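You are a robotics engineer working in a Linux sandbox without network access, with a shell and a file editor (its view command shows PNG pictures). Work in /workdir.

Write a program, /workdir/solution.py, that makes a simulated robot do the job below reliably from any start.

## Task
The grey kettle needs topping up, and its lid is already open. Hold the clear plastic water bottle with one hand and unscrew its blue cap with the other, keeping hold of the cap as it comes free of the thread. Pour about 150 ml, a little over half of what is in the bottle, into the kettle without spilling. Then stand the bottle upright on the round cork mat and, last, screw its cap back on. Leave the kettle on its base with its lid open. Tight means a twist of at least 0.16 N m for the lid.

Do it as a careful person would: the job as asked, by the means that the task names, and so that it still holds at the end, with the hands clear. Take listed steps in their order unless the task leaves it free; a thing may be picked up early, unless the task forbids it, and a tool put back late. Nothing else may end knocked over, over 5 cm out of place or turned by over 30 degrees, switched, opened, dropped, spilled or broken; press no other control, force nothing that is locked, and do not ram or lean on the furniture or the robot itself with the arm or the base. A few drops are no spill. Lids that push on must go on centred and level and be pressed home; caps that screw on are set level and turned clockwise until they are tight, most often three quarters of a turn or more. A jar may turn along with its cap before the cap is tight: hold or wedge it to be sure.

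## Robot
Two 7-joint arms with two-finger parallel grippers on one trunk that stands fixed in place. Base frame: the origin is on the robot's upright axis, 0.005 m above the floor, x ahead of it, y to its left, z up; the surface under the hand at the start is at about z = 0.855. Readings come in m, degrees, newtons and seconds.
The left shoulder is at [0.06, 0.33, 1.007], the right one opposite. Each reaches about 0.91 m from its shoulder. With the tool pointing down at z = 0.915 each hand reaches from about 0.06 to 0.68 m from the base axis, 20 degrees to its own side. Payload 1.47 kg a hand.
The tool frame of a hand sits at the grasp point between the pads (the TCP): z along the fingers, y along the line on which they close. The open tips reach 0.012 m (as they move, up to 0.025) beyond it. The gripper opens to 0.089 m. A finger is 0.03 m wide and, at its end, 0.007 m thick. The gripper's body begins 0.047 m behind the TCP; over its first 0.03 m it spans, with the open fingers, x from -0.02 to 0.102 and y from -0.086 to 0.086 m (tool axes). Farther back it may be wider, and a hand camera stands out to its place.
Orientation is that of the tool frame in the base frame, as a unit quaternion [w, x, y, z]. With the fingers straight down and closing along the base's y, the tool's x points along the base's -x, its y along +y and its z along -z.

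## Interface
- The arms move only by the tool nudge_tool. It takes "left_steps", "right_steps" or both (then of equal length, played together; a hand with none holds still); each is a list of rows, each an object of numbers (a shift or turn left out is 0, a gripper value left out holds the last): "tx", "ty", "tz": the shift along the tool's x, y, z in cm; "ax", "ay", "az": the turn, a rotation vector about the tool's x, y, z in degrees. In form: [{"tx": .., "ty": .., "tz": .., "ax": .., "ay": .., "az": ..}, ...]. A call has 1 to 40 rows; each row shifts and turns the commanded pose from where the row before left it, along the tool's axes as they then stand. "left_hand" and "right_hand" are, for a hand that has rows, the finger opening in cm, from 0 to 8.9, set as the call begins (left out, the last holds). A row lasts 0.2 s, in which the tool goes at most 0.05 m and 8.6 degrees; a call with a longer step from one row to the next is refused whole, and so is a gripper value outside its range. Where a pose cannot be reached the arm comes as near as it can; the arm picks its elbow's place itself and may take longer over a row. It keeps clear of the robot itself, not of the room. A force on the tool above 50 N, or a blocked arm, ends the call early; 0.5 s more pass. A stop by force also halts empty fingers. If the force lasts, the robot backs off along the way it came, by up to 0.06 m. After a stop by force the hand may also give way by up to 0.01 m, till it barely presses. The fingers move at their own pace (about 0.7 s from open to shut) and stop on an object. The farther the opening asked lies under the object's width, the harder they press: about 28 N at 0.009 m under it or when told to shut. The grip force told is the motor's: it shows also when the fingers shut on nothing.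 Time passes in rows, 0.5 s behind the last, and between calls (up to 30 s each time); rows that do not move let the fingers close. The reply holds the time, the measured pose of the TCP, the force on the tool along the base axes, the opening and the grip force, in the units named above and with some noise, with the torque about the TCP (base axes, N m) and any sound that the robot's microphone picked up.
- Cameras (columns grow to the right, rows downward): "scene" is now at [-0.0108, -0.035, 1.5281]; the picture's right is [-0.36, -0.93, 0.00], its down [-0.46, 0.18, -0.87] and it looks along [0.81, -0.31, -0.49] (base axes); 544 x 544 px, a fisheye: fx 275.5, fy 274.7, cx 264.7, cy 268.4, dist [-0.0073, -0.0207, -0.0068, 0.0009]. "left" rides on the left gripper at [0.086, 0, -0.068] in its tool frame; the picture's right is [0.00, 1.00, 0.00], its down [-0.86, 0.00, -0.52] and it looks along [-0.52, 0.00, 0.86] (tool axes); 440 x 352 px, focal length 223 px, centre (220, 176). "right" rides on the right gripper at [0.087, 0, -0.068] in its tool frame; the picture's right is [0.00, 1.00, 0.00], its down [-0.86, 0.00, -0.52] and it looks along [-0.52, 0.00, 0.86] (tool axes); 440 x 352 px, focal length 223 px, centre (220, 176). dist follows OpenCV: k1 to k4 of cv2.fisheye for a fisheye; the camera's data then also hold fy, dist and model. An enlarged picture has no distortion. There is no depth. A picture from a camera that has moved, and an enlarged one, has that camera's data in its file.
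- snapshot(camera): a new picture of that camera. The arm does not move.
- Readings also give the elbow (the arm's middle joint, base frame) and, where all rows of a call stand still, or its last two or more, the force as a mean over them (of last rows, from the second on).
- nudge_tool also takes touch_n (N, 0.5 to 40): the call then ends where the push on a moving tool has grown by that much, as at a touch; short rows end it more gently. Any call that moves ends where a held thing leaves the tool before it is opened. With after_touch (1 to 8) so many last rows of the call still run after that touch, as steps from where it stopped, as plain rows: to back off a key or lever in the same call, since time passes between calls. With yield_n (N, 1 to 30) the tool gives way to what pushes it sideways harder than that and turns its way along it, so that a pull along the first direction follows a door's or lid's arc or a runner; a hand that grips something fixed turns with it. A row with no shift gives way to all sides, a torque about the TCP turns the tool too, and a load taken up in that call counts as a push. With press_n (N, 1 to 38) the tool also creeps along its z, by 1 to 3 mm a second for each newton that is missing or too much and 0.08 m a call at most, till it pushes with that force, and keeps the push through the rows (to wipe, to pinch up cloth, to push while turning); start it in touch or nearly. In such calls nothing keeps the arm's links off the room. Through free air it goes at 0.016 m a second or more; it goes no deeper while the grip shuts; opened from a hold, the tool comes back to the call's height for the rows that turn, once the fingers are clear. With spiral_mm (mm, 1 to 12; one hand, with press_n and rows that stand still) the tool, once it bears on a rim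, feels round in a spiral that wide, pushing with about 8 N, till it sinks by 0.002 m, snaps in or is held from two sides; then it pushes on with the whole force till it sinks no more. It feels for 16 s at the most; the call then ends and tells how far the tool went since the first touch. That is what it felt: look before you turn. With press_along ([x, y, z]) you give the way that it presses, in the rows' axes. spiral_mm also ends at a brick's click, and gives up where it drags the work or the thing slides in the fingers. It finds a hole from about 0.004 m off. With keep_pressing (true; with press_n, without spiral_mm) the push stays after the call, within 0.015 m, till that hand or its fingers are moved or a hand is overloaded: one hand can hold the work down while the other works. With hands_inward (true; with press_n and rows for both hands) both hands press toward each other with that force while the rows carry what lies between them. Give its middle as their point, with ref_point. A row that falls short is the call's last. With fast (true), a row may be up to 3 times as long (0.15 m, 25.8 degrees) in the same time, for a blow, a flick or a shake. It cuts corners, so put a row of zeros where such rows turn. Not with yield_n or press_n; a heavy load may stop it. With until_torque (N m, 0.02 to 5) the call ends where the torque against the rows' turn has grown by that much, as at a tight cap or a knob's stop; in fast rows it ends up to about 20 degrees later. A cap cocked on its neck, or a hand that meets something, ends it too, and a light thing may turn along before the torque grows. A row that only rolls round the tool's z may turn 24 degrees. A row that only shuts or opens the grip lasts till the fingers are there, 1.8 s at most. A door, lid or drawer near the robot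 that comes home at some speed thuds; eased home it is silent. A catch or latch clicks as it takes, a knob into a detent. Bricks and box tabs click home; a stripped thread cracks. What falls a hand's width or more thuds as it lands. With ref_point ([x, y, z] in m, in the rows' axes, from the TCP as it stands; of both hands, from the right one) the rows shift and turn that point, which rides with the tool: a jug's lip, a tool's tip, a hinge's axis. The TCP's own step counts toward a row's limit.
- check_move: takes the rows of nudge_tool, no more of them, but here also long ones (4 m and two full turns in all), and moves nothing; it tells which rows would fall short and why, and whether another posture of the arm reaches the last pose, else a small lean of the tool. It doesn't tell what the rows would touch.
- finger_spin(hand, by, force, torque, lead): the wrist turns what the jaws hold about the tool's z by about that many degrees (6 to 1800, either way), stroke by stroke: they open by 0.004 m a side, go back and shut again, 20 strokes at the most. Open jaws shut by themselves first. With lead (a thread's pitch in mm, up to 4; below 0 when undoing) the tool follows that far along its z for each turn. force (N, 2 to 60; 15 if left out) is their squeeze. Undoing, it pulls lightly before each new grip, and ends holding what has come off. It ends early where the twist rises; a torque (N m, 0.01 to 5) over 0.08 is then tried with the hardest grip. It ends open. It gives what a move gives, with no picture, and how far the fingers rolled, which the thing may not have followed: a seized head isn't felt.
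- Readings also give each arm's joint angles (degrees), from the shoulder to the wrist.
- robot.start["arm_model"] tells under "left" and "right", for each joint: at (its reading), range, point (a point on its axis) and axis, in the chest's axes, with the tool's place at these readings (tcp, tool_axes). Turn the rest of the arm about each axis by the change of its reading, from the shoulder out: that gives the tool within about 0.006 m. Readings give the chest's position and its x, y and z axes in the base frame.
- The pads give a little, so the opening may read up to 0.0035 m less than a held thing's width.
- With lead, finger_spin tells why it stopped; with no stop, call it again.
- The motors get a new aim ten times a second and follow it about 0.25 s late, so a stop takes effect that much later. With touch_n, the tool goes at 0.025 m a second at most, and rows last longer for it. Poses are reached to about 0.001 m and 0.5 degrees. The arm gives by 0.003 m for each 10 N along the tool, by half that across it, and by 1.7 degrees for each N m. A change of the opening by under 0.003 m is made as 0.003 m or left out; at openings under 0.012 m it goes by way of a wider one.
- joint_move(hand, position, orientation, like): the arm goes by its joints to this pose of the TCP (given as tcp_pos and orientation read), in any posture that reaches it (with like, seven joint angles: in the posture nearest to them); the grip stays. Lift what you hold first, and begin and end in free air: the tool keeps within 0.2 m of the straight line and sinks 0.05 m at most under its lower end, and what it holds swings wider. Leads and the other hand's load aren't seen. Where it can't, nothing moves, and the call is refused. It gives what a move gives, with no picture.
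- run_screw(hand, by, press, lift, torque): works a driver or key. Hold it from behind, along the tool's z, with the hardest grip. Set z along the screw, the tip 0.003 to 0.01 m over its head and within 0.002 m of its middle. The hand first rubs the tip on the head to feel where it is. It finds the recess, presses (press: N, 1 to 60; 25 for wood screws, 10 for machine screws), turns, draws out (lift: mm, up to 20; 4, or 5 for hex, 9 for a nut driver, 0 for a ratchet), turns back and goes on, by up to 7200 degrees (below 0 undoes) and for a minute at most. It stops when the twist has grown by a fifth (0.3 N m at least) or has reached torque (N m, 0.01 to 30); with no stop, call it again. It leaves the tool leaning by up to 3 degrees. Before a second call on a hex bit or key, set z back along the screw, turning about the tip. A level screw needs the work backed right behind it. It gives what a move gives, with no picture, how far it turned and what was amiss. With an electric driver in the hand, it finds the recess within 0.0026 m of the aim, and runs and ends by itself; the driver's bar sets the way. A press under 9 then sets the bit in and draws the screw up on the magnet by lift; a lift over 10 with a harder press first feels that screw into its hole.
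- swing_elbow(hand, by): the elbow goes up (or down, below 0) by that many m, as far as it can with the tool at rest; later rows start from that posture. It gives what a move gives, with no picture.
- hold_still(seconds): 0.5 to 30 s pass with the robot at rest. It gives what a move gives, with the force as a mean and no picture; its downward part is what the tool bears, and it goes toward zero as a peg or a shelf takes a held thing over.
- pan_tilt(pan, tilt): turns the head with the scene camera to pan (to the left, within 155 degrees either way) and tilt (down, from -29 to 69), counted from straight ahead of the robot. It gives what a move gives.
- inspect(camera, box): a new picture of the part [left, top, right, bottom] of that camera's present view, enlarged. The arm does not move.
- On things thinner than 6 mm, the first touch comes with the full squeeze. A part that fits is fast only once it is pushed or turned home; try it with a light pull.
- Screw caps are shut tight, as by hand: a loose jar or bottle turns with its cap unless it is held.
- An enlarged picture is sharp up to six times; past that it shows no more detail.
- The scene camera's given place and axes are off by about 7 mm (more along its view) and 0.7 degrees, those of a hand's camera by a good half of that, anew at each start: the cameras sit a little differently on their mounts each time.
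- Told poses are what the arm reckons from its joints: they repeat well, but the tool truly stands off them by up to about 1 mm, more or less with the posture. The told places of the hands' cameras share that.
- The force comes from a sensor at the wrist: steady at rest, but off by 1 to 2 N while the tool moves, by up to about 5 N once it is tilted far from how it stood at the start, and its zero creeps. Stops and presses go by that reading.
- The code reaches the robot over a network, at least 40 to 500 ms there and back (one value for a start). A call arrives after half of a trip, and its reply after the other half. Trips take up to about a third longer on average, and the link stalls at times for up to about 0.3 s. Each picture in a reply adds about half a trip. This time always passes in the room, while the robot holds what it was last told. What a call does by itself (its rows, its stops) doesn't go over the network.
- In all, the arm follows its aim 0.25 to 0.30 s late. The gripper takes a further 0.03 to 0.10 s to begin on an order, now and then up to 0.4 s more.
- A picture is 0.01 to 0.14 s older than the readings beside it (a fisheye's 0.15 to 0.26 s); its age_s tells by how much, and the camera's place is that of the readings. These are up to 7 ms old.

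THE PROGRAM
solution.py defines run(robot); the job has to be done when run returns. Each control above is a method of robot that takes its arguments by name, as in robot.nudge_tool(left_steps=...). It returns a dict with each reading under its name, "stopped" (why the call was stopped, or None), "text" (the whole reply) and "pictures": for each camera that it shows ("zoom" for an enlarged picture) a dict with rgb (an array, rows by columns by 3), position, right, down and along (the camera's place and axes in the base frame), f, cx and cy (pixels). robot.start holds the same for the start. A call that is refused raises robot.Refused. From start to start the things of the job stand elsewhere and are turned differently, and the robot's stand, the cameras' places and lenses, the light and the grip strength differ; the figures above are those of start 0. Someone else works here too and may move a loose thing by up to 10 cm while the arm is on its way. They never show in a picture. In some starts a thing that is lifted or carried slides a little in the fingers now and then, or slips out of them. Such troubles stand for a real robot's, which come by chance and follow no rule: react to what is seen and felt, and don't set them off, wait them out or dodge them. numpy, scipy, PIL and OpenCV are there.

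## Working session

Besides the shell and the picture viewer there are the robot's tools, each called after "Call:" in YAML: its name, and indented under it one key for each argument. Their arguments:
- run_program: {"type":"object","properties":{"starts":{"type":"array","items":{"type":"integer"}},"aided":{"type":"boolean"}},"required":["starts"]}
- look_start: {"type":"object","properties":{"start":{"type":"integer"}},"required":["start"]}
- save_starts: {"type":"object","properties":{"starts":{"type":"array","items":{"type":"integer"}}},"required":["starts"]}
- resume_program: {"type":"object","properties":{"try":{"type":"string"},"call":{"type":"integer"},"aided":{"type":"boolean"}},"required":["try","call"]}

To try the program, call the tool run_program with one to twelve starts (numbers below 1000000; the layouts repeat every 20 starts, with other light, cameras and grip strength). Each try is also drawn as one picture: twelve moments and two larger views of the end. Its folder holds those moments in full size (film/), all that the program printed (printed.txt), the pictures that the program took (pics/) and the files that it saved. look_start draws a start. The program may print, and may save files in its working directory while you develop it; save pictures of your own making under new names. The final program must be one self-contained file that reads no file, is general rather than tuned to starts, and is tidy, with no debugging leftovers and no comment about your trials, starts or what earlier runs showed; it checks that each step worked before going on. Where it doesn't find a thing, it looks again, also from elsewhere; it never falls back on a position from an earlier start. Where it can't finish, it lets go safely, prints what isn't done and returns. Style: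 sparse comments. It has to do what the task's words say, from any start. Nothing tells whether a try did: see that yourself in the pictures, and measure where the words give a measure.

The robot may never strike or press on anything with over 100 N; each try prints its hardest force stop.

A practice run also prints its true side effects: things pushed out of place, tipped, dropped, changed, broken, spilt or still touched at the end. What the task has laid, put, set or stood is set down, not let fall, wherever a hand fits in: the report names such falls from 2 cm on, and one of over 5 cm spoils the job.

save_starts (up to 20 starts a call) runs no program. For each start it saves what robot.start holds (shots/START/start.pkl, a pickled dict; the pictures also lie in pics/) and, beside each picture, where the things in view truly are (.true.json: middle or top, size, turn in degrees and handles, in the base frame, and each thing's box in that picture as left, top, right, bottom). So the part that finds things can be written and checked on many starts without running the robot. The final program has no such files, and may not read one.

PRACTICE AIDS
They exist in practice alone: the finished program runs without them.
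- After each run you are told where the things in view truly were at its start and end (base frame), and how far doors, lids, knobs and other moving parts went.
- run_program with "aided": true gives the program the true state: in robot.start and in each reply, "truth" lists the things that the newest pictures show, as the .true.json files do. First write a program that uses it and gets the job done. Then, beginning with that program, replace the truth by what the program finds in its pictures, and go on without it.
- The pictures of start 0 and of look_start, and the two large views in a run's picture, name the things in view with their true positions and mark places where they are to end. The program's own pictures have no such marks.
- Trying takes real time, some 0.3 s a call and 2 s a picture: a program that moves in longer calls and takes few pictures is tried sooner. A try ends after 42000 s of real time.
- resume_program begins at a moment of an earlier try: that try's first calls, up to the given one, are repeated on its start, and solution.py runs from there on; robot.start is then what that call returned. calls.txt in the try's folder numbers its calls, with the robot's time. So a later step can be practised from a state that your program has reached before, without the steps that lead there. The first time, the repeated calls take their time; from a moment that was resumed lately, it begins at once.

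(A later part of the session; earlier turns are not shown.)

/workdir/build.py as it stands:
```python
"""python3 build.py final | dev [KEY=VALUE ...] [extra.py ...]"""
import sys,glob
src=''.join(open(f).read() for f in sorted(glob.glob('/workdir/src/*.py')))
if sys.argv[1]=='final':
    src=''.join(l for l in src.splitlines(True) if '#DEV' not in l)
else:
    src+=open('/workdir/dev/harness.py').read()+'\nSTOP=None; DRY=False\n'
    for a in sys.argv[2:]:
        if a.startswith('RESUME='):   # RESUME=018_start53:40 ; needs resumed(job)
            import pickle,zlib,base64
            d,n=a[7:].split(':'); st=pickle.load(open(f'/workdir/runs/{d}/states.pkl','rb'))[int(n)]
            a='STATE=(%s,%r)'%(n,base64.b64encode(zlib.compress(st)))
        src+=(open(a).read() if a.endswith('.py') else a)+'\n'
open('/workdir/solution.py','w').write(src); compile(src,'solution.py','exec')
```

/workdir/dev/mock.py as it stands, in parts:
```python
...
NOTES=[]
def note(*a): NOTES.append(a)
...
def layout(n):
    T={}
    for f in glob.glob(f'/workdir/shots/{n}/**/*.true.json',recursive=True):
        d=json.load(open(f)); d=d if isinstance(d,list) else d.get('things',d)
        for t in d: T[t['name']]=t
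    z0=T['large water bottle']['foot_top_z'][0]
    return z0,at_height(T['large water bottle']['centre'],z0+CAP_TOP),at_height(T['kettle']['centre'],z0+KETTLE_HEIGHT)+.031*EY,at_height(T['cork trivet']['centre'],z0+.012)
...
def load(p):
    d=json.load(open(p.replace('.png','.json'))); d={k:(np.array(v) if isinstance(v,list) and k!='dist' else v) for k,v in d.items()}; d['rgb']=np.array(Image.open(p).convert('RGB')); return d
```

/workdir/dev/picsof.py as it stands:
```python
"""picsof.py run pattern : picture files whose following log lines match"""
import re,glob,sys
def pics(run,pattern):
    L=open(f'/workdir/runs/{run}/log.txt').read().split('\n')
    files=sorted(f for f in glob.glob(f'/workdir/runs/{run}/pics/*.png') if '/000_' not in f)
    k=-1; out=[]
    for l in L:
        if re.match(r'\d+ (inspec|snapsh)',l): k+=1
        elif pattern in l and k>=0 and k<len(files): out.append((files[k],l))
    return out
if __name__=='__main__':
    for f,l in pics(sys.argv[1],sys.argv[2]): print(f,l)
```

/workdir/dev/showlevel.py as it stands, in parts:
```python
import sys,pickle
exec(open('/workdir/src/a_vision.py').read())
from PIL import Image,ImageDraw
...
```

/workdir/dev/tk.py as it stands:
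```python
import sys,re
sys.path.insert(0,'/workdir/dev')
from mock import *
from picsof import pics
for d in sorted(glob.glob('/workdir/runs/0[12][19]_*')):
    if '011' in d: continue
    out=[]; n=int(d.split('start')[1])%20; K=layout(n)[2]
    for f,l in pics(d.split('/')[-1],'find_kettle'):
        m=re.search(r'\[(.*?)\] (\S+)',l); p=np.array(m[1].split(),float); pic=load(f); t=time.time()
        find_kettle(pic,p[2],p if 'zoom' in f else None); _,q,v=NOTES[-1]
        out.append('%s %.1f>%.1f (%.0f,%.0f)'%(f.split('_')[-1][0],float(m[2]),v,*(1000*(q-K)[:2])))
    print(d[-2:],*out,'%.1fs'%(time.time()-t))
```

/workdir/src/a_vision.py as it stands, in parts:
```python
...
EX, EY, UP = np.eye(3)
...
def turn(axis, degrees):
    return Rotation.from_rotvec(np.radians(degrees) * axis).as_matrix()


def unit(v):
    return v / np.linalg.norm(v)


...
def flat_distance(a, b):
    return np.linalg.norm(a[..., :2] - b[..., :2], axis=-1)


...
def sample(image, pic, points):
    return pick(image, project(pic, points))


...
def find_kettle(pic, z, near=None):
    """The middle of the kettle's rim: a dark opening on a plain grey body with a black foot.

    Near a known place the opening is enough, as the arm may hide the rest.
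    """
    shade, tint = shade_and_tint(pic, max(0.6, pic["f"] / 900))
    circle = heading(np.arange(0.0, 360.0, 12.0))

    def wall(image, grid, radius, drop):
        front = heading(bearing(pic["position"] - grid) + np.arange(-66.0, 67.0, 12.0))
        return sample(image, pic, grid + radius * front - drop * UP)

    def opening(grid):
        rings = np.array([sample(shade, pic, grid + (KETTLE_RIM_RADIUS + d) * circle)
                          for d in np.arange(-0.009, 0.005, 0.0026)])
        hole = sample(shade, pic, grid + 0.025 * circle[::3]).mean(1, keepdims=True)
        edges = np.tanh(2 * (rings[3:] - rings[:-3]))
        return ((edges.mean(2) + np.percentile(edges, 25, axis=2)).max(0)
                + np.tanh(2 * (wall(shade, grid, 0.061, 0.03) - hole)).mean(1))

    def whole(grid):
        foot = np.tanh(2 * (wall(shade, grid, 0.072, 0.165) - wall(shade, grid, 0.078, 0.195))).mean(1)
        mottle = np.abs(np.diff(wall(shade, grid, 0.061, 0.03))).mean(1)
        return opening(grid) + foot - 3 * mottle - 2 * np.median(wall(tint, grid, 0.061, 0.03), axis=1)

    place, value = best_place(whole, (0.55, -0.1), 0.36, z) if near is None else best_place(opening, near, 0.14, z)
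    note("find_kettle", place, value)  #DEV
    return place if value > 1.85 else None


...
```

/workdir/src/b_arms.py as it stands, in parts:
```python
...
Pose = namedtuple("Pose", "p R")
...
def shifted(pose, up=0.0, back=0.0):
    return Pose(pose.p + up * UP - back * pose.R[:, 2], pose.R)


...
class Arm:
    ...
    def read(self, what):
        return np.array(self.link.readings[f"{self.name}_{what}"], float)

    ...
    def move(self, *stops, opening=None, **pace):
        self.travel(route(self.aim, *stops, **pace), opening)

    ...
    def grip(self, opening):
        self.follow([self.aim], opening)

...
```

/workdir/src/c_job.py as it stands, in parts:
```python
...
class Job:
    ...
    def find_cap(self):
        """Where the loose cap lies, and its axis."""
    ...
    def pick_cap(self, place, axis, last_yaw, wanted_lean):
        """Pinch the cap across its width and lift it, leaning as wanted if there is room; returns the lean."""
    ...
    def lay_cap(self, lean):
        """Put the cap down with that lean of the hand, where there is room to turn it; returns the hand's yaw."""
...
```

View /tmp/k.png

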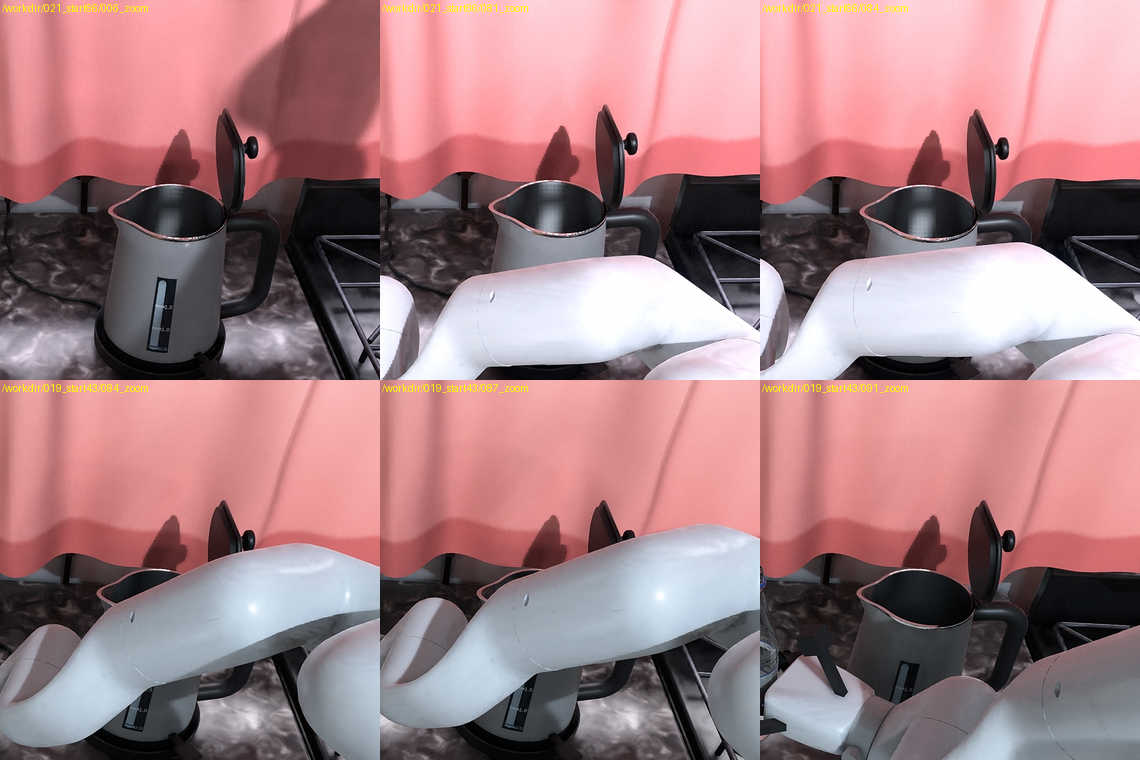

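```bash
cd /workdir && python3 - <<'E'
a=open('src/a_vision.py').read()
a=a.replace("        hole = sample(shade, pic, grid + 0.025 * circle[::3]).mean(1, keepdims=True)\n","        hole = np.median(sample(shade, pic, grid + 0.035 * circle[::3]), axis=1, keepdims=True)\n")
a=a.replace("    return place if value > 1.85 else None\n","    needed = 1.85 if near is None else 1.6 if flat_distance(place, near) < 0.04 else 2.2\n    return place if value > needed else None\n")
open('src/a_vision.py','w').write(a)
E
python3 dev/tk.py | cut -c1-150 | grep "^43\|^66\|^77\|^48"; python3 - <<'E'
import sys
sys.path.insert(0,'/workdir/dev')
from mock import *
o=[]
for n in range(20):
    if n==9: continue
    st=pickle.load(open(f'shots/{n}/start.pkl','rb')); K=layout(n)[2]; find_kettle(st['pictures']['scene'],K[2]); _,q,v=NOTES[-1]; o.append('%d: %.1f %.0f'%(n,v,1000*flat_distance(q,K)))
print(*o,sep=' | ')
E
cat dev/drop1.py
```

```text
43 s 3.5>3.4 (18,-0) z 2.8>2.8 (17,-0) z 1.5>1.6 (4,124) z 1.7>1.6 (9,218) z 2.7>2.7 (23,-6) z 2.7>2.7 (22,-6) 0.2s
48 s 3.0>2.9 (25,-12) z 2.4>2.5 (26,-13) z 2.5>2.7 (30,-16) z 2.4>2.6 (30,-17) z 2.4>2.7 (30,-16) z 2.4>2.5 (31,-14) 0.2s
66 s 2.9>2.9 (-2,20) z 2.2>2.3 (-4,11) z 2.0>2.0 (-9,13) z 2.3>2.1 (-15,18) z 2.2>2.2 (-9,18) z 2.3>2.3 (-9,16) 0.2s
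77 s 2.6>2.7 (23,-5) z 1.8>2.7 (25,-6) s 2.4>2.5 (27,-8) z 1.8>2.7 (26,-11) s 2.7>2.8 (28,-1) z 1.7>2.7 (31,-2) s 2.7>2.7 (14,-5) z 1.8>2.7 (14,-4) l 
0: 2.6 6 | 1: 1.0 498 | 2: 3.3 7 | 3: 2.2 11 | 4: 2.6 8 | 5: 2.4 5 | 6: 2.3 16 | 7: 3.2 22 | 8: 1.2 233 | 10: 2.0 18 | 11: 2.7 28 | 12: 2.9 4 | 13: 2.2 5 | 14: 2.4 19 | 15: 2.9 10 | 16: 2.9 11 | 17: 3.1 20 | 18: 2.9 18 | 19: 2.5 17
# emulate a dropped cap and photograph it
def _pour(self):
    left=self.left
    import pickle
    spot=at_height(np.array([0.40,0.22,0]),self.top[2]+0.04)
    cands=[np.array([x,y,spot[2]]) for x in (0.38,0.44,0.5) for y in np.arange(0.1,0.46,0.05)]
    spot=max(cands,key=lambda p:min(flat_distance(p,self.top)-0.08+0.5*min(0,p[1]-self.top[1]),flat_distance(p,self.mat)))
    poses=self.cap_route(spot,0.0,step=0.012)
    left.travel(poses[:-3]); left.follow(poses[-3:],0.05)
    left.travel(self.cap_route(LEFT_REST.p,0.0))
    pic=self.look(); r=self.link.call('snapshot',camera='left')
    pickle.dump((pic,r['pictures']['left']),open('far.pkl','wb'))
    c=np.array(SPY.th['lid'][0]); note('cap truth',SPY.th['lid'])
    self.lean=0.0
    left.travel(self.cap_route(at_height(c,self.top[2]+0.04),0.0),WIDE_OPEN)
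    ps=[self.close_up(c,0.04,left),self.close_up(c,0.04)]
    if flat_distance(c,self.top)>0.16:
        left.travel(self.cap_route(c+0.06*UP,0.0)); ps.append(self.close_up(c,0.04,left))
        left.travel(self.cap_route(twist=90.0,swing=20)); ps.append(self.close_up(c,0.04,left))
    pickle.dump((ps,SPY.th['lid']),open('near.pkl','wb'))
    raise Failed('dev')
Job.pour=_pour
```

```bash
cd /workdir && cat > dev/scen.py <<'E'
# emulated troubles, chosen by layout: SCEN={layout:'name'}
_LAY={0:(.549,-.025),1:(.399,-.023),2:(.535,.06),3:(.602,.124),4:(.422,-.032),5:(.5,.04),6:(.576,.298),7:(.342,.015),8:(.41,.04),10:(.415,-.044),11:(.567,.033),12:(.559,.086),13:(.319,.139),14:(.44,-.11),15:(.337,-.038),16:(.29,.07),17:(.383,-.061),18:(.337,-.112),19:(.34,-.1)}
def _once(name,before=None,after=None,skip=0):
    f=getattr(Job,name); n=[0]
    def g(self,*a,**k):
        n[0]+=1; now=n[0]==skip+1
        if now and before: note('EMULATE',name); before(self)
        r=f(self,*a,**k)
        if now and after:
            note('EMULATE',name); x=after(self,r)
            if x is not None: return x
        return r
    setattr(Job,name,g)
def _drop(j,r=None): j.left.grip(.05); j.left.grip(.02)
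def _setup(s):
    if s=='drop': _once('check_cap',_drop)
    if s=='lowdrop':
        def low(j):
            j.lay_cap(j.lean); p,ax=j.find_cap(); j.pick_cap(p,ax,None,55.); j.lay_cap(-35.); j.left.grip(.02)
        _once('check_cap',low)
    if s=='neck': _once('step_aside',_drop)
    if s=='latedrop': _once('check_cap',_drop,skip=1)
    if s=='middrop': _once('recap',_drop)
    if s.startswith('off'):
        def off(j,r): j.top=j.top+float(s[3:])/1000*unit(EX+EY)
        _once('come_over_top',after=off,skip=1)
    if s=='slip': _once('carry_on',lambda j:j.right.grip(.085),skip=2)
    if s=='slip2': _once('plan_standing',lambda j:j.right.grip(.085),skip=1)
    if s=='slide': _once('carry_on',lambda j:(j.right.grip(.074),j.right.grip(.056))and None,skip=1)
    if s=='tilt':
        def tilt(j):
            r=j.right; g=r.aim; r.grip(.085); r.move(Pose(g.p-0.008*g.R[:,2],g.R@turn(EY,-16))); r.grip(.056); r.move(shifted(r.aim,.038)); r.move(shifted(g,.038))
        _once('carry_on',tilt)
    if s=='lean': Job.lean_for=lambda j,p:25.0
    if s=='moved':
        _once('find_bottle',after=lambda j,r:r+0.07*EY); _once('find_mat',after=lambda j,r:r+0.08*EX,skip=1); _once('glance_at_kettle',after=lambda j,r:r-0.06*EX,skip=0)
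_run2=_run
def _run(robot):
    b=robot.th.get('large water bottle')
    if b is None: robot.pan_tilt(pan=0,tilt=45); robot.snapshot(camera='scene'); b=robot.th['large water bottle']
    n=min(_LAY,key=lambda k:np.hypot(*(np.array(_LAY[k])-b[0][:2]))); print('SCEN',n,SCEN.get(n))
    for s in SCEN.get(n,'').split(): _setup(s)
    _run2(robot)
E
python3 build.py dev DRY=True "SCEN={4:'drop',17:'drop',3:'middrop',16:'lowdrop',5:'neck',8:'latedrop',10:'off4 moved',14:'slip',15:'slide off7',18:'tilt',1:'lean',13:'slip2'}" dev/scen.py
```

```text
(no output)
```

Call:
run_program:
  starts: [64,77,63,76,65,68,90,74,95,78,81,93]
  aided: true

```text
start 64: the program ran to its end; ended at 295 s after 195 calls; force stops 0; side effects: none; picture: runs/022_start64/film.png
truly, at the start (base frame, m): large water bottle middle [0.422, -0.032, 0.992], turned -53.0 degrees; kettle middle [0.658, -0.17, 0.981], turned -87.0 degrees; cork trivet middle [0.416, 0.214, 0.873], turned 126.0 degrees; lid middle [0.422, -0.032, 1.114], turned -53.0 degrees; kettle lid middle [0.66, -0.192, 1.139], turned to 82.0 degrees (shut 0.0, open 82.0)
truly, at the end (base frame, m): large water bottle middle [0.422, -0.032, 0.992], turned -53.0 degrees; kettle middle [0.658, -0.17, 0.981], turned -87.0 degrees; cork trivet middle [0.417, 0.214, 0.873], turned 126.0 degrees; water heater igniter button middle [0.69, 0.678, 1.387], slid to -0.0 (shut 0.0, open 0.002); kettle lid middle [0.66, -0.192, 1.139], turned to 82.0 degrees (shut 0.0, open 82.0)
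truly, parts that move: kettle lid turns from 0 (shut) to 82 (open) degrees: 82 at the start, 82 to 82 on the way, 82 at the end; water heater igniter button slides from 0 (shut) to 2 (open) mm: -0 at the start, -0 to -0 on the way, -0 at the end; kettle switch turns from 0 (shut) to 14 (open) degrees: 0 at the start, 0 to 0 on the way, 0 at the end; kitchen top drawer slides from 0 (shut) to 384 (open) mm: 0 at the start, 0 to 0 on the way, 0 at the end; kitchen third drawer slides from 0 (shut) to 384 (open) mm: 0 at the start, 0 to 0 on the way, 0 at the end; pan cupboard right door turns from 0 (shut) to 100 (open) degrees: 0 at the start, 0 to 0 on the way, 0 at the end
SCEN 4 drop
Taking the cap again: the cap slid in the fingers.
Stopped: the cap could not be picked up. Not done: unscrew the cap, pour the water, stand the bottle on the mat, screw the cap back on.

start 77: the program ran to its end; ended at 129 s after 70 calls; force stops 0; side effects: none; picture: runs/022_start77/film.png
truly, at the start (base frame, m): large water bottle middle [0.383, -0.061, 0.993], turned 165.0 degrees; kettle middle [0.596, -0.187, 0.982], turned -89.0 degrees; cork trivet middle [0.432, 0.417, 0.874], turned 0.0 degrees; lid middle [0.383, -0.061, 1.115], turned 165.0 degrees; kettle lid middle [0.597, -0.209, 1.14], turned to 82.0 degrees (shut 0.0, open 82.0); kettle switch middle [0.499, -0.212, 0.906], turned to 0.0 degrees (shut 0.0, open 14.0)
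truly, at the end (base frame, m): large water bottle middle [0.382, -0.061, 0.993], turned 165.0 degrees; kettle middle [0.596, -0.187, 0.982], turned -89.0 degrees; cork trivet middle [0.432, 0.417, 0.874], turned 0.0 degrees; lid middle [0.402, 0.117, 0.884], turned 111.0 degrees; kettle lid middle [0.597, -0.209, 1.14], turned to 82.0 degrees (shut 0.0, open 82.0); plastic beaker middle [0.749, 0.198, 0.928], turned -89.0 degrees
truly, parts that move: kettle lid turns from 0 (shut) to 82 (open) degrees: 82 at the start, 82 to 82 on the way, 82 at the end; kettle switch turns from 0 (shut) to 14 (open) degrees: 0 at the start, 0 to 0 on the way, 0 at the end; water heater igniter button slides from 0 (shut) to 2 (open) mm: -0 at the start, -0 to -0 on the way, -0 at the end; water heater knob turns from 0 (shut) to 170 (open) degrees: 0 at the start, 0 to 0 on the way, 0 at the end; kitchen top drawer slides from 0 (shut) to 384 (open) mm: 0 at the start, 0 to 0 on the way, 0 at the end; kitchen third drawer slides from 0 (shut) to 384 (open) mm: 0 at the start, 0 to 0 on the way, 0 at the end; water heater gas cock turns from 0 (shut) to 90 (open) degrees: -0 at the start, -0 to -0 on the way, -0 at the end; pan cupboard right door turns from 0 (shut) to 100 (open) degrees: 0 at the start, 0 to 0 on the way, 0 at the end
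SCEN 17 drop
Taking the cap again: the cap slid in the fingers.
Stopped: the left hand did not arrive: out of reach. Not done: unscrew the cap, pour the water, stand the bottle on the mat, screw the cap back on.
The hands are not clear: the left hand did not arrive: out of reach.

start 63: the program ran to its end; ended at 307 s after 185 calls; force stops 0; side effects: none; picture: runs/022_start63/film.png
truly, at the start (base frame, m): large water bottle middle [0.602, 0.124, 0.984], turned 127.0 degrees; kettle middle [0.56, -0.269, 0.973], turned -96.0 degrees; cork trivet middle [0.541, 0.344, 0.865], turned 161.0 degrees; lid middle [0.602, 0.124, 1.106], turned 127.0 degrees; kettle lid middle [0.559, -0.291, 1.131], turned to 82.0 degrees (shut 0.0, open 82.0)
truly, at the end (base frame, m): large water bottle middle [0.543, 0.347, 0.996], turned 140.0 degrees; kettle middle [0.56, -0.269, 0.973], turned -96.0 degrees; cork trivet middle [0.541, 0.345, 0.865], turned 161.0 degrees; lid middle [0.543, 0.347, 1.118], turned 104.0 degrees; water heater gas cock middle [0.835, 0.488, 1.204], turned to -0.0 degrees (shut 0.0, open 90.0); seedling crate middle [0.837, 0.359, 1.034], turned -96.0 degrees; water heater igniter button middle [0.72, 0.564, 1.379], slid to -0.0 (shut 0.0, open 0.002); pot lid middle [0.589, 0.581, 0.877], turned -96.0 degrees; seedling crate middle [0.837, 0.359, 0.917], turned -96.0 degrees; water heater knob middle [0.723, 0.659, 1.379], turned to 0.0 degrees (shut 0.0, open 170.0); plastic beaker middle [0.823, 0.128, 0.919], turned -96.0 degrees
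truly, parts that move: kettle lid turns from 0 (shut) to 82 (open) degrees: 82 at the start, 82 to 82 on the way, 82 at the end; kettle switch turns from 0 (shut) to 14 (open) degrees: 0 at the start, 0 to 0 on the way, 0 at the end; water heater igniter button slides from 0 (shut) to 2 (open) mm: -0 at the start, -0 to -0 on the way, -0 at the end; water heater knob turns from 0 (shut) to 170 (open) degrees: 0 at the start, 0 to 0 on the way, 0 at the end; water heater gas cock turns from 0 (shut) to 90 (open) degrees: -0 at the start, -0 to -0 on the way, -0 at the end; cooker gas cock turns from 0 (shut) to 90 (open) degrees: 90 at the start, 90 to 90 on the way, 90 at the end; kitchen top drawer slides from 0 (shut) to 384 (open) mm: 0 at the start, 0 to 0 on the way, 0 at the end; kitchen third drawer slides from 0 (shut) to 384 (open) mm: 0 at the start, 0 to 0 on the way, 0 at the end
SCEN 3 middrop
Taking the cap again: the cap slid in the fingers.

start 76: the program ran to its end; ended at 101 s after 53 calls; force stops 0; side effects: none; picture: runs/022_start76/film.png
truly, at the start (base frame, m): large water bottle middle [0.292, 0.071, 0.985], turned 109.0 degrees; kettle middle [0.597, -0.206, 0.973], turned -87.0 degrees; cork trivet middle [0.473, 0.243, 0.866], turned 161.0 degrees; lid middle [0.292, 0.071, 1.107], turned 109.0 degrees; kettle lid middle [0.598, -0.228, 1.132], turned to 82.0 degrees (shut 0.0, open 82.0)
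truly, at the end (base frame, m): large water bottle middle [0.292, 0.07, 0.985], turned 109.0 degrees; kettle middle [0.597, -0.206, 0.973], turned -87.0 degrees; cork trivet middle [0.473, 0.243, 0.866], turned 161.0 degrees; kettle lid middle [0.598, -0.228, 1.132], turned to 82.0 degrees (shut 0.0, open 82.0); water heater knob middle [0.606, 0.737, 1.38], turned to 0.0 degrees (shut 0.0, open 170.0); water heater gas cock middle [0.743, 0.586, 1.205], turned to -0.0 degrees (shut 0.0, open 90.0); lid middle [0.419, 0.43, 0.866], turned -122.0 degrees; kettle switch middle [0.502, -0.236, 0.898], turned to 0.0 degrees (shut 0.0, open 14.0)
truly, parts that move: kettle lid turns from 0 (shut) to 82 (open) degrees: 82 at the start, 82 to 82 on the way, 82 at the end; water heater igniter button slides from 0 (shut) to 2 (open) mm: -0 at the start, -0 to -0 on the way, -0 at the end; water heater knob turns from 0 (shut) to 170 (open) degrees: 0 at the start, 0 to 0 on the way, 0 at the end; water heater gas cock turns from 0 (shut) to 90 (open) degrees: -0 at the start, -0 to -0 on the way, -0 at the end; kettle switch turns from 0 (shut) to 14 (open) degrees: 0 at the start, 0 to 0 on the way, 0 at the end; kitchen top drawer slides from 0 (shut) to 384 (open) mm: 0 at the start, 0 to 0 on the way, 0 at the end
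SCEN 16 lowdrop
Stopped: the cap was not seen from above. Not done: unscrew the cap, pour the water, stand the bottle on the mat, screw the cap back on.

start 65: the program ran to its end; ended at 228 s after 129 calls; force stops 0; side effects: none; picture: runs/022_start65/film.png
truly, at the start (base frame, m): large water bottle middle [0.504, 0.04, 0.989], turned -34.0 degrees; kettle middle [0.614, -0.165, 0.978], turned -85.0 degrees; cork trivet middle [0.548, 0.232, 0.87], turned 83.0 degrees; lid middle [0.504, 0.04, 1.111], turned -34.0 degrees; kettle lid middle [0.617, -0.187, 1.137], turned to 82.0 degrees (shut 0.0, open 82.0)
truly, at the end (base frame, m): large water bottle middle [0.547, 0.239, 1.001], turned -28.0 degrees; kettle middle [0.614, -0.165, 0.978], turned -85.0 degrees; cork trivet middle [0.548, 0.232, 0.87], turned 83.0 degrees; lid middle [0.547, 0.239, 1.123], turned -61.0 degrees; plastic beaker middle [0.728, 0.23, 0.924], turned -85.0 degrees; kettle lid middle [0.617, -0.187, 1.137], turned to 82.0 degrees (shut 0.0, open 82.0); kettle base cord middle [0.759, 0.055, 0.87]; water heater knob middle [0.595, 0.778, 1.384], turned to 0.0 degrees (shut 0.0, open 170.0); seedling crate middle [0.765, 0.505, 1.04], turned -85.0 degrees; water heater gas cock middle [0.737, 0.632, 1.209], turned to -0.0 degrees (shut 0.0, open 90.0); left curtain middle [0.741, -0.085, 1.483], its own corners [[0.685, 0.346, 1.037], [0.767, -0.523, 1.032], [0.786, -0.524, 1.935], [0.703, 0.336, 1.935]], 5% lying open
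truly, parts that move: kettle lid turns from 0 (shut) to 82 (open) degrees: 82 at the start, 82 to 82 on the way, 82 at the end; water heater gas cock turns from 0 (shut) to 90 (open) degrees: -0 at the start, -0 to -0 on the way, -0 at the end; kettle switch turns from 0 (shut) to 14 (open) degrees: 0 at the start, 0 to 0 on the way, 0 at the end; kitchen top drawer slides from 0 (shut) to 384 (open) mm: 0 at the start, 0 to 0 on the way, 0 at the end; cooker gas cock turns from 0 (shut) to 90 (open) degrees: 90 at the start, 90 to 90 on the way, 90 at the end; water heater knob turns from 0 (shut) to 170 (open) degrees: 0 at the start, 0 to 0 on the way, 0 at the end
SCEN 5 neck
Taking the cap again: the cap slid in the fingers.

start 68: the program ran to its end; ended at 111 s after 83 calls; force stops 0; side effects: big water bottle/cap on the floor; big water bottle/cap was dropped, not set down; picture: runs/022_start68/film.png
truly, at the start (base frame, m): large water bottle middle [0.405, 0.035, 0.982], turned -36.0 degrees; kettle middle [0.679, -0.215, 0.971], turned -88.0 degrees; cork trivet middle [0.525, 0.438, 0.863], turned 106.0 degrees; lid middle [0.405, 0.035, 1.104], turned -36.0 degrees; kettle lid middle [0.681, -0.237, 1.129], turned to 82.0 degrees (shut 0.0, open 82.0)
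truly, at the end (base frame, m): large water bottle middle [0.528, 0.438, 0.994], turned -25.0 degrees; kettle middle [0.679, -0.215, 0.971], turned -88.0 degrees; cork trivet middle [0.525, 0.438, 0.863], turned 106.0 degrees; water heater igniter button middle [0.715, 0.632, 1.377], slid to -0.0 (shut 0.0, open 0.002); kettle lid middle [0.681, -0.237, 1.129], turned to 82.0 degrees (shut 0.0, open 82.0)
truly, parts that move: kettle lid turns from 0 (shut) to 82 (open) degrees: 82 at the start, 82 to 82 on the way, 82 at the end; water heater igniter button slides from 0 (shut) to 2 (open) mm: -0 at the start, -0 to -0 on the way, -0 at the end; kettle switch turns from 0 (shut) to 14 (open) degrees: 0 at the start, 0 to 0 on the way, 0 at the end; kitchen top drawer slides from 0 (shut) to 384 (open) mm: 0 at the start, 0 to 0 on the way, 0 at the end; water heater knob turns from 0 (shut) to 170 (open) degrees: 0 at the start, 0 to 0 on the way, 0 at the end; water heater gas cock turns from 0 (shut) to 90 (open) degrees: -0 at the start, -0 to -0 on the way, -0 at the end; cooker gas cock turns from 0 (shut) to 90 (open) degrees: 90 at the start, 90 to 90 on the way, 90 at the end
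SCEN 8 latedrop
Taking the cap again: the cap slid in the fingers.
Stopped: the cap was not seen from above. Not done: screw the cap back on.

start 90: the program ran to its end; ended at 147 s after 101 calls; force stops 0; side effects: none; picture: runs/022_start90/film.png
truly, at the start (base frame, m): large water bottle middle [0.415, -0.044, 0.99], turned 45.0 degrees; kettle middle [0.643, -0.224, 0.979], turned -90.0 degrees; cork trivet middle [0.418, 0.194, 0.871], turned 172.0 degrees; lid middle [0.415, -0.044, 1.112], turned 45.0 degrees; kettle lid middle [0.644, -0.246, 1.137], turned to 82.0 degrees (shut 0.0, open 82.0)
truly, at the end (base frame, m): large water bottle middle [0.419, 0.188, 1.002], turned 66.0 degrees; kettle middle [0.643, -0.224, 0.979], turned -90.0 degrees; cork trivet middle [0.419, 0.194, 0.871], turned 172.0 degrees; kettle lid middle [0.644, -0.246, 1.137], turned to 82.0 degrees (shut 0.0, open 82.0); water heater igniter button middle [0.72, 0.621, 1.385], slid to -0.0 (shut 0.0, open 0.002)
truly, parts that move: kettle lid turns from 0 (shut) to 82 (open) degrees: 82 at the start, 82 to 82 on the way, 82 at the end; water heater igniter button slides from 0 (shut) to 2 (open) mm: -0 at the start, -0 to -0 on the way, -0 at the end; kettle switch turns from 0 (shut) to 14 (open) degrees: 0 at the start, 0 to 0 on the way, 0 at the end; kitchen top drawer slides from 0 (shut) to 384 (open) mm: 0 at the start, 0 to 0 on the way, 0 at the end; kitchen third drawer slides from 0 (shut) to 384 (open) mm: 0 at the start, 0 to 0 on the way, 0 at the end
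SCEN 10 off4 moved
Taking the cap again: the cap could not be gripped.
Taking the cap again: the left hand lost what it held.
Stopped: the cap was not seen from above. Not done: screw the cap back on.

start 74: the program ran to its end; ended at 131 s after 97 calls; force stops 0; side effects: big water bottle tipped; spilled 26 ml or g; something was spilt; picture: runs/022_start74/film.png
truly, at the start (base frame, m): large water bottle middle [0.437, -0.111, 0.978], turned 139.0 degrees; kettle middle [0.588, -0.254, 0.967], turned -96.0 degrees; cork trivet middle [0.604, 0.198, 0.859], turned 15.0 degrees; lid middle [0.437, -0.111, 1.1], turned 139.0 degrees; kettle lid middle [0.586, -0.275, 1.125], turned to 82.0 degrees (shut 0.0, open 82.0)
truly, at the end (base frame, m): large water bottle middle [0.519, -0.014, 0.888], turned 148.0 degrees; kettle middle [0.588, -0.254, 0.967], turned -96.0 degrees; cork trivet middle [0.604, 0.198, 0.859], turned 15.0 degrees; lid middle [0.418, 0.433, 0.86], turned -26.0 degrees; pot lid middle [0.613, 0.597, 0.871], turned -96.0 degrees; kettle lid middle [0.586, -0.275, 1.125], turned to 82.0 degrees (shut 0.0, open 82.0); bucket middle [0.504, 0.809, 0.974], turned -96.0 degrees; flower pot middle [0.504, 0.809, 1.019], turned -96.0 degrees; kettle switch middle [0.489, -0.268, 0.891], turned to 0.0 degrees (shut 0.0, open 14.0); kettle base middle [0.591, -0.222, 0.865], turned -96.0 degrees; left curtain middle [0.727, -0.199, 1.472], its own corners [[0.753, 0.235, 1.026], [0.67, -0.634, 1.021], [0.688, -0.639, 1.924], [0.769, 0.222, 1.923]], 5% lying open; kettle base cord middle [0.771, -0.065, 0.859]; plastic beaker middle [0.84, 0.053, 0.913], turned -96.0 degrees; seedling crate middle [0.862, 0.375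, 1.029], turned -96.0 degrees
truly, parts that move: kettle lid turns from 0 (shut) to 82 (open) degrees: 82 at the start, 82 to 82 on the way, 82 at the end; water heater igniter button slides from 0 (shut) to 2 (open) mm: -0 at the start, -0 to -0 on the way, -0 at the end; kettle switch turns from 0 (shut) to 14 (open) degrees: 0 at the start, 0 to 0 on the way, 0 at the end; kitchen top drawer slides from 0 (shut) to 384 (open) mm: 0 at the start, 0 to 0 on the way, 0 at the end; kitchen third drawer slides from 0 (shut) to 384 (open) mm: 0 at the start, 0 to 0 on the way, 0 at the end; cooker gas cock turns from 0 (shut) to 90 (open) degrees: 90 at the start, 90 to 90 on the way, 90 at the end
SCEN 14 slip
Stopped: the bottle was not found. Not done: stand the bottle on the mat, screw the cap back on.

start 95: the program ran to its end; ended at 151 s after 94 calls; force stops 0; side effects: big water bottle is still touched; picture: runs/022_start95/film.png
truly, at the start (base frame, m): large water bottle middle [0.337, -0.038, 0.981], turned 72.0 degrees; kettle middle [0.611, -0.22, 0.97], turned -91.0 degrees; cork trivet middle [0.573, 0.23, 0.862], turned 59.0 degrees; lid middle [0.337, -0.038, 1.103], turned 72.0 degrees; kettle lid middle [0.611, -0.242, 1.128], turned to 82.0 degrees (shut 0.0, open 82.0); kettle switch middle [0.514, -0.241, 0.894], turned to 0.0 degrees (shut 0.0, open 14.0)
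truly, at the end (base frame, m): large water bottle middle [0.575, 0.235, 0.993], turned 54.0 degrees; kettle middle [0.611, -0.22, 0.97], turned -91.0 degrees; cork trivet middle [0.573, 0.23, 0.862], turned 59.0 degrees; plastic beaker middle [0.769, 0.16, 0.916], turned -91.0 degrees; seedling crate middle [0.837, 0.428, 1.032], turned -91.0 degrees; seedling crate middle [0.837, 0.428, 0.915], turned -91.0 degrees; kettle base cord middle [0.779, -0.017, 0.862]; lid middle [0.495, 0.584, 0.865], turned 20.0 degrees; water heater gas cock middle [0.824, 0.557, 1.201], turned to -0.0 degrees (shut 0.0, open 90.0); pot lid middle [0.572, 0.63, 0.874], turned -91.0 degrees; kettle base plug middle [0.934, 0.026, 0.926], turned -91.0 degrees; kettle base middle [0.612, -0.188, 0.868], turned -91.0 degrees
truly, parts that move: kettle lid turns from 0 (shut) to 82 (open) degrees: 82 at the start, 82 to 82 on the way, 82 at the end; kettle switch turns from 0 (shut) to 14 (open) degrees: 0 at the start, 0 to 0 on the way, 0 at the end; water heater igniter button slides from 0 (shut) to 2 (open) mm: -0 at the start, -0 to -0 on the way, -0 at the end; kitchen top drawer slides from 0 (shut) to 384 (open) mm: 0 at the start, 0 to 0 on the way, 0 at the end; water heater gas cock turns from 0 (shut) to 90 (open) degrees: -0 at the start, -0 to -0 on the way, -0 at the end; cooker gas cock turns from 0 (shut) to 90 (open) degrees: 90 at the start, 90 to 90 on the way, 90 at the end; kitchen third drawer slides from 0 (shut) to 384 (open) mm: 0 at the start, 0 to 0 on the way, 0 at the end
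SCEN 15 slide off7
Taking the cap again: the cap could not be gripped.
Stopped: the left hand did not arrive: out of reach. Not done: screw the cap back on.
The hands are not clear: the left hand lost what it held.

start 78: the program ran to its end; ended at 147 s after 107 calls; force stops 0; side effects: none; picture: runs/022_start78/film.png
truly, at the start (base frame, m): large water bottle middle [0.34, -0.112, 0.992], turned -145.0 degrees; kettle middle [0.543, -0.306, 0.981], turned -96.0 degrees; cork trivet middle [0.545, 0.145, 0.873], turned 105.0 degrees; lid middle [0.34, -0.112, 1.114], turned -145.0 degrees; kettle lid middle [0.542, -0.328, 1.139], turned to 82.0 degrees (shut 0.0, open 82.0); kettle switch middle [0.445, -0.32, 0.905], turned to 0.0 degrees (shut 0.0, open 14.0)
truly, at the end (base frame, m): large water bottle middle [0.547, 0.138, 1.004], turned -161.0 degrees; kettle middle [0.543, -0.306, 0.981], turned -96.0 degrees; cork trivet middle [0.545, 0.145, 0.873], turned 105.0 degrees; lid middle [0.547, 0.138, 1.126], turned -77.0 degrees; plastic beaker middle [0.719, 0.062, 0.927], turned -96.0 degrees; water heater igniter button middle [0.701, 0.528, 1.387], slid to -0.0 (shut 0.0, open 0.002); water heater knob middle [0.704, 0.623, 1.387], turned to 0.0 degrees (shut 0.0, open 170.0); seedling crate middle [0.818, 0.323, 1.042], turned -96.0 degrees; kettle lid middle [0.542, -0.328, 1.139], turned to 82.0 degrees (shut 0.0, open 82.0); flower pot middle [0.46, 0.756, 1.033], turned -96.0 degrees; kettle base cord middle [0.727, -0.117, 0.873]; water heater pilot gas button middle [0.716, 0.682, 1.387], slid to -0.0 (shut 0.0, open 0.002)
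truly, parts that move: kettle lid turns from 0 (shut) to 82 (open) degrees: 82 at the start, 82 to 82 on the way, 82 at the end; kettle switch turns from 0 (shut) to 14 (open) degrees: 0 at the start, 0 to 0 on the way, 0 at the end; water heater igniter button slides from 0 (shut) to 2 (open) mm: -0 at the start, -0 to -0 on the way, -0 at the end; water heater knob turns from 0 (shut) to 170 (open) degrees: 0 at the start, 0 to 0 on the way, 0 at the end; water heater pilot gas button slides from 0 (shut) to 2 (open) mm: -0 at the start, -0 to -0 on the way, -0 at the end; kitchen top drawer slides from 0 (shut) to 384 (open) mm: 0 at the start, 0 to 0 on the way, 0 at the end; kitchen third drawer slides from 0 (shut) to 384 (open) mm: 0 at the start, 0 to 0 on the way, 0 at the end; water heater gas cock turns from 0 (shut) to 90 (open) degrees: -0 at the start, -0 to -0 on the way, -0 at the end
SCEN 18 tilt

start 81: the program ran to its end; ended at 142 s after 88 calls; force stops 0; side effects: none; picture: runs/022_start81/film.png
truly, at the start (base frame, m): large water bottle middle [0.399, -0.023, 0.987], turned 122.0 degrees; kettle middle [0.647, -0.266, 0.976], turned -89.0 degrees; cork trivet middle [0.666, 0.273, 0.868], turned 9.0 degrees; lid middle [0.399, -0.023, 1.109], turned 122.0 degrees; kettle lid middle [0.647, -0.288, 1.135], turned to 82.0 degrees (shut 0.0, open 82.0)
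truly, at the end (base frame, m): large water bottle middle [0.665, 0.274, 0.999], turned 109.0 degrees; kettle middle [0.647, -0.266, 0.976], turned -89.0 degrees; cork trivet middle [0.666, 0.273, 0.868], turned 9.0 degrees; lid middle [0.426, 0.429, 0.869], turned -41.0 degrees; pot lid middle [0.576, 0.582, 0.88], turned -89.0 degrees; seedling crate middle [0.849, 0.39, 1.038], turned -89.0 degrees; water heater gas cock middle [0.831, 0.519, 1.207], turned to -0.0 degrees (shut 0.0, open 90.0); bucket middle [0.444, 0.78, 0.984], turned -89.0 degrees; flower pot middle [0.444, 0.78, 1.028], turned -89.0 degrees; plastic beaker middle [0.862, 0.07, 0.922], turned -89.0 degrees; seedling crate middle [0.849, 0.39, 0.921], turned -89.0 degrees; water heater igniter button middle [0.708, 0.58, 1.382], slid to -0.0 (shut 0.0, open 0.002)
truly, parts that move: kettle lid turns from 0 (shut) to 82 (open) degrees: 82 at the start, 82 to 82 on the way, 82 at the end; water heater igniter button slides from 0 (shut) to 2 (open) mm: -0 at the start, -0 to -0 on the way, -0 at the end; water heater knob turns from 0 (shut) to 170 (open) degrees: 0 at the start, 0 to 0 on the way, 0 at the end; kettle switch turns from 0 (shut) to 14 (open) degrees: 0 at the start, 0 to 0 on the way, 0 at the end; kitchen top drawer slides from 0 (shut) to 384 (open) mm: 0 at the start, 0 to 0 on the way, 0 at the end; water heater gas cock turns from 0 (shut) to 90 (open) degrees: -0 at the start, -0 to -0 on the way, -0 at the end; cooker gas cock turns from 0 (shut) to 90 (open) degrees: 90 at the start, 90 to 90 on the way, 90 at the end; kitchen third drawer slides from 0 (shut) to 384 (open) mm: 0 at the start, 0 to 0 on the way, 0 at the end
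SCEN 1 lean
Stopped: the bottle's top was not seen from above. Not done: screw the cap back on.

start 93: the program ran to its end; ended at 131 s after 95 calls; force stops 0; side effects: big water bottle tipped; spilled 54 ml or g; something was spilt; picture: runs/022_start93/film.png
truly, at the start (base frame, m): large water bottle middle [0.319, 0.139, 0.987], turned -131.0 degrees; kettle middle [0.577, -0.272, 0.976], turned -94.0 degrees; cork trivet middle [0.465, 0.181, 0.868], turned 178.0 degrees; lid middle [0.319, 0.139, 1.109], turned -131.0 degrees; kettle lid middle [0.576, -0.294, 1.134], turned to 82.0 degrees (shut 0.0, open 82.0)
truly, at the end (base frame, m): large water bottle middle [0.468, 0.188, 0.907], turned 171.0 degrees; kettle middle [0.577, -0.272, 0.976], turned -94.0 degrees; cork trivet middle [0.464, 0.181, 0.868], turned 178.0 degrees; lid middle [0.421, 0.43, 0.868], turned -14.0 degrees; pot lid middle [0.581, 0.578, 0.88], turned -94.0 degrees; bucket middle [0.466, 0.787, 0.983], turned -94.0 degrees; flower pot middle [0.466, 0.787, 1.028], turned -94.0 degrees; plastic beaker middle [0.737, 0.1, 0.922], turned -94.0 degrees; seedling crate middle [0.835, 0.364, 1.037], turned -94.0 degrees; seedling crate middle [0.835, 0.364, 0.92], turned -94.0 degrees; kettle lid middle [0.576, -0.294, 1.134], turned to 82.0 degrees (shut 0.0, open 82.0)
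truly, parts that move: kettle lid turns from 0 (shut) to 82 (open) degrees: 82 at the start, 82 to 82 on the way, 82 at the end; water heater igniter button slides from 0 (shut) to 2 (open) mm: -0 at the start, -0 to -0 on the way, -0 at the end; water heater knob turns from 0 (shut) to 170 (open) degrees: 0 at the start, 0 to 0 on the way, 0 at the end; kettle switch turns from 0 (shut) to 14 (open) degrees: 0 at the start, 0 to 0 on the way, 0 at the end; water heater gas cock turns from 0 (shut) to 90 (open) degrees: -0 at the start, -0 to -0 on the way, -0 at the end; kitchen top drawer slides from 0 (shut) to 384 (open) mm: 0 at the start, 0 to 0 on the way, 0 at the end; kitchen third drawer slides from 0 (shut) to 384 (open) mm: 0 at the start, 0 to 0 on the way, 0 at the end
SCEN 13 slip2
Stopped: the bottle was not found. Not done: stand the bottle on the mat, screw the cap back on.
```

```bash
cd /workdir
cat > dev/brief.py <<'E'
import sys,re
L=open(f'/workdir/runs/{sys.argv[1]}/log.txt').read().split('\n'); a=int(sys.argv[2]); b=int(sys.argv[3]); n=0
for l in L:
    m=re.match(r'(\d+) ',l)
    if m: n=int(m[1])
    if a<=n<=b and 'trivet' not in l and 'kettle' not in l and 'find_mat' not in l and not re.match(r'\d+ (insp|snap)',l):
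        l=re.sub(r' t \S+ w\d+','',l); l=re.sub(r' M \[.*?\]','',l) if 'M' not in sys.argv else l; l=re.sub(r' q \[.*?\]','',l) if 'q' not in sys.argv else l
        print(l.strip().replace('large water ','').replace('nudge_ ','').replace(', ',' ')[:170])
E
grep -n "EMULATE" -B2 runs/022_start{74,93}/log.txt | grep -o "start[0-9]*\|[0-9]*-[0-9]* [a-z]*" | tr '\n' ' '; echo; python3 dev/brief.py 022_start74 55 72; echo; grep "\* pick\|\* lay\|\* rim\|T lid" runs/022_start64/log.txt | sed -n '8,52p' | cut -c1-110
```

```text
start74 129-  start74 130-  start74 start93 125-56 snapsh start93 126-  start93 
55 right=4 [0.4466 -0.1379 1.0905] F [-1.7 -5.5 -3.1] o 0.0656
T bottle [0.469 -0.15 1.095] 93.0 82
T lid [0.461 0.3 1.176] 48.0 0
* fit_top [ 0.5521 -0.2024  1.13  ] 0.7546
* hold [-0.0008 -0.      0.0026]
57 right=14 [0.4379 -0.1356 0.9909] F [-1.3 -5.2 -2.4] o 0.0656
T bottle [0.438 -0.135 1.017] 137.0 0
* ===== stand the bottle on the mat
T lid [0.461 0.3 1.176] 48.0 1
* fit_top [ 0.4428 -0.1355  1.1414] 0.7814
* hold [ 0.0003 -0.      0.0017]
T lid [0.461 0.3 1.176] 48.0 0
* EMULATE carry_on
60 right_hand=8.5 right=1 [0.438 -0.1359 0.9908] F [-1.46 -5.34 0.46] o 0.0851
T bottle [0.438 -0.136 0.978] 135.0 0
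61 right=12 [0.5356 0.0602 0.9907] F [-1.5 -5.1 1.3] o 0.0851
T bottle [0.519 -0.014 0.888] 148.0 90
62 left=7 [0.3572 0.4293 1.3023] F [0.0 0.1 -0.2] o 0.0312
T lid [0.36 0.43 1.285] 70.0 0
63 right_hand=8.9 right=1 [0.5356 0.06 0.991] F [-1.73 -5.08 1.37] o 0.0888
T lid [0.361 0.43 1.285] 70.0 0
64 right=9 [0.5134 0.0132 1.1858] F [-1.5 -5.2 1.4] o 0.0888
* fit_top None 0.0
* fit_top [ 0.4366 -0.0427  0.9889] 0.2252
68 pan_ti pan=25 tilt=50
* fit_top [0.5481 0.0882 0.9585] 0.1443
* fit_top [ 0.3573 -0.0258  1.0888] 0.3381
72 pan_ti pan=-25 tilt=50

      T lid [0.459, 0.301, 0.873] 146.0 0
  * rim -0.2169
  * rim -0.132
  * rim -0.1612
  * rim -0.1793
  * rim -0.1702
  * pick [0.4594 0.2995 0.8661] [0. 0. 1.] lean 0.0 twist 0.0 1.0
      T lid [0.459, 0.296, 0.873] 146.0 0
  * rim -0.2221
  * rim -0.1109
  * rim -0.1817
  * rim -0.2045
  * rim -0.1963
  * pick [0.46   0.2946 0.8661] [0. 0. 1.] lean 0.0 twist 0.0 1.0
      T lid [0.459, 0.298, 0.873] 147.0 0
  * rim -0.2132
  * rim -0.1296
  * rim -0.1656
  * rim -0.178
  * rim -0.1978
  * pick [0.4603 0.2965 0.8661] [0. 0. 1.] lean 0.0 twist 0.0 1.0
      T lid [0.459, 0.297, 0.873] 147.0 0
  * rim -0.2145
  * rim -0.1153
  * rim -0.1753
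  * rim -0.1735
  * rim -0.1701
  * pick [0.4602 0.2959 0.8661] [0. 0. 1.] lean 0.0 twist 0.0 1.0
      T lid [0.46, 0.298, 0.873] 147.0 0
      T lid [0.46, 0.298, 0.873] 148.0 0
  * rim -0.226
  * rim -0.1426
  * rim -0.1682
  * rim -0.1858
  * rim -0.2115
  * pick [0.4603 0.2961 0.8661] [0. 0. 1.] lean 0.0 twist 0.0 1.0
      T lid [0.46, 0.299, 0.873] 148.0 0
  * rim -0.217
  * rim -0.145
  * rim -0.1654
  * rim -0.1984
  * rim -0.1914
  * pick [0.4604 0.2977 0.8661] [0. 0. 1.] lean 0.0 twist 0.0 1.0
      T lid [0.46, 0.301, 0.873] 147.0 0
  * rim -0.2084
```

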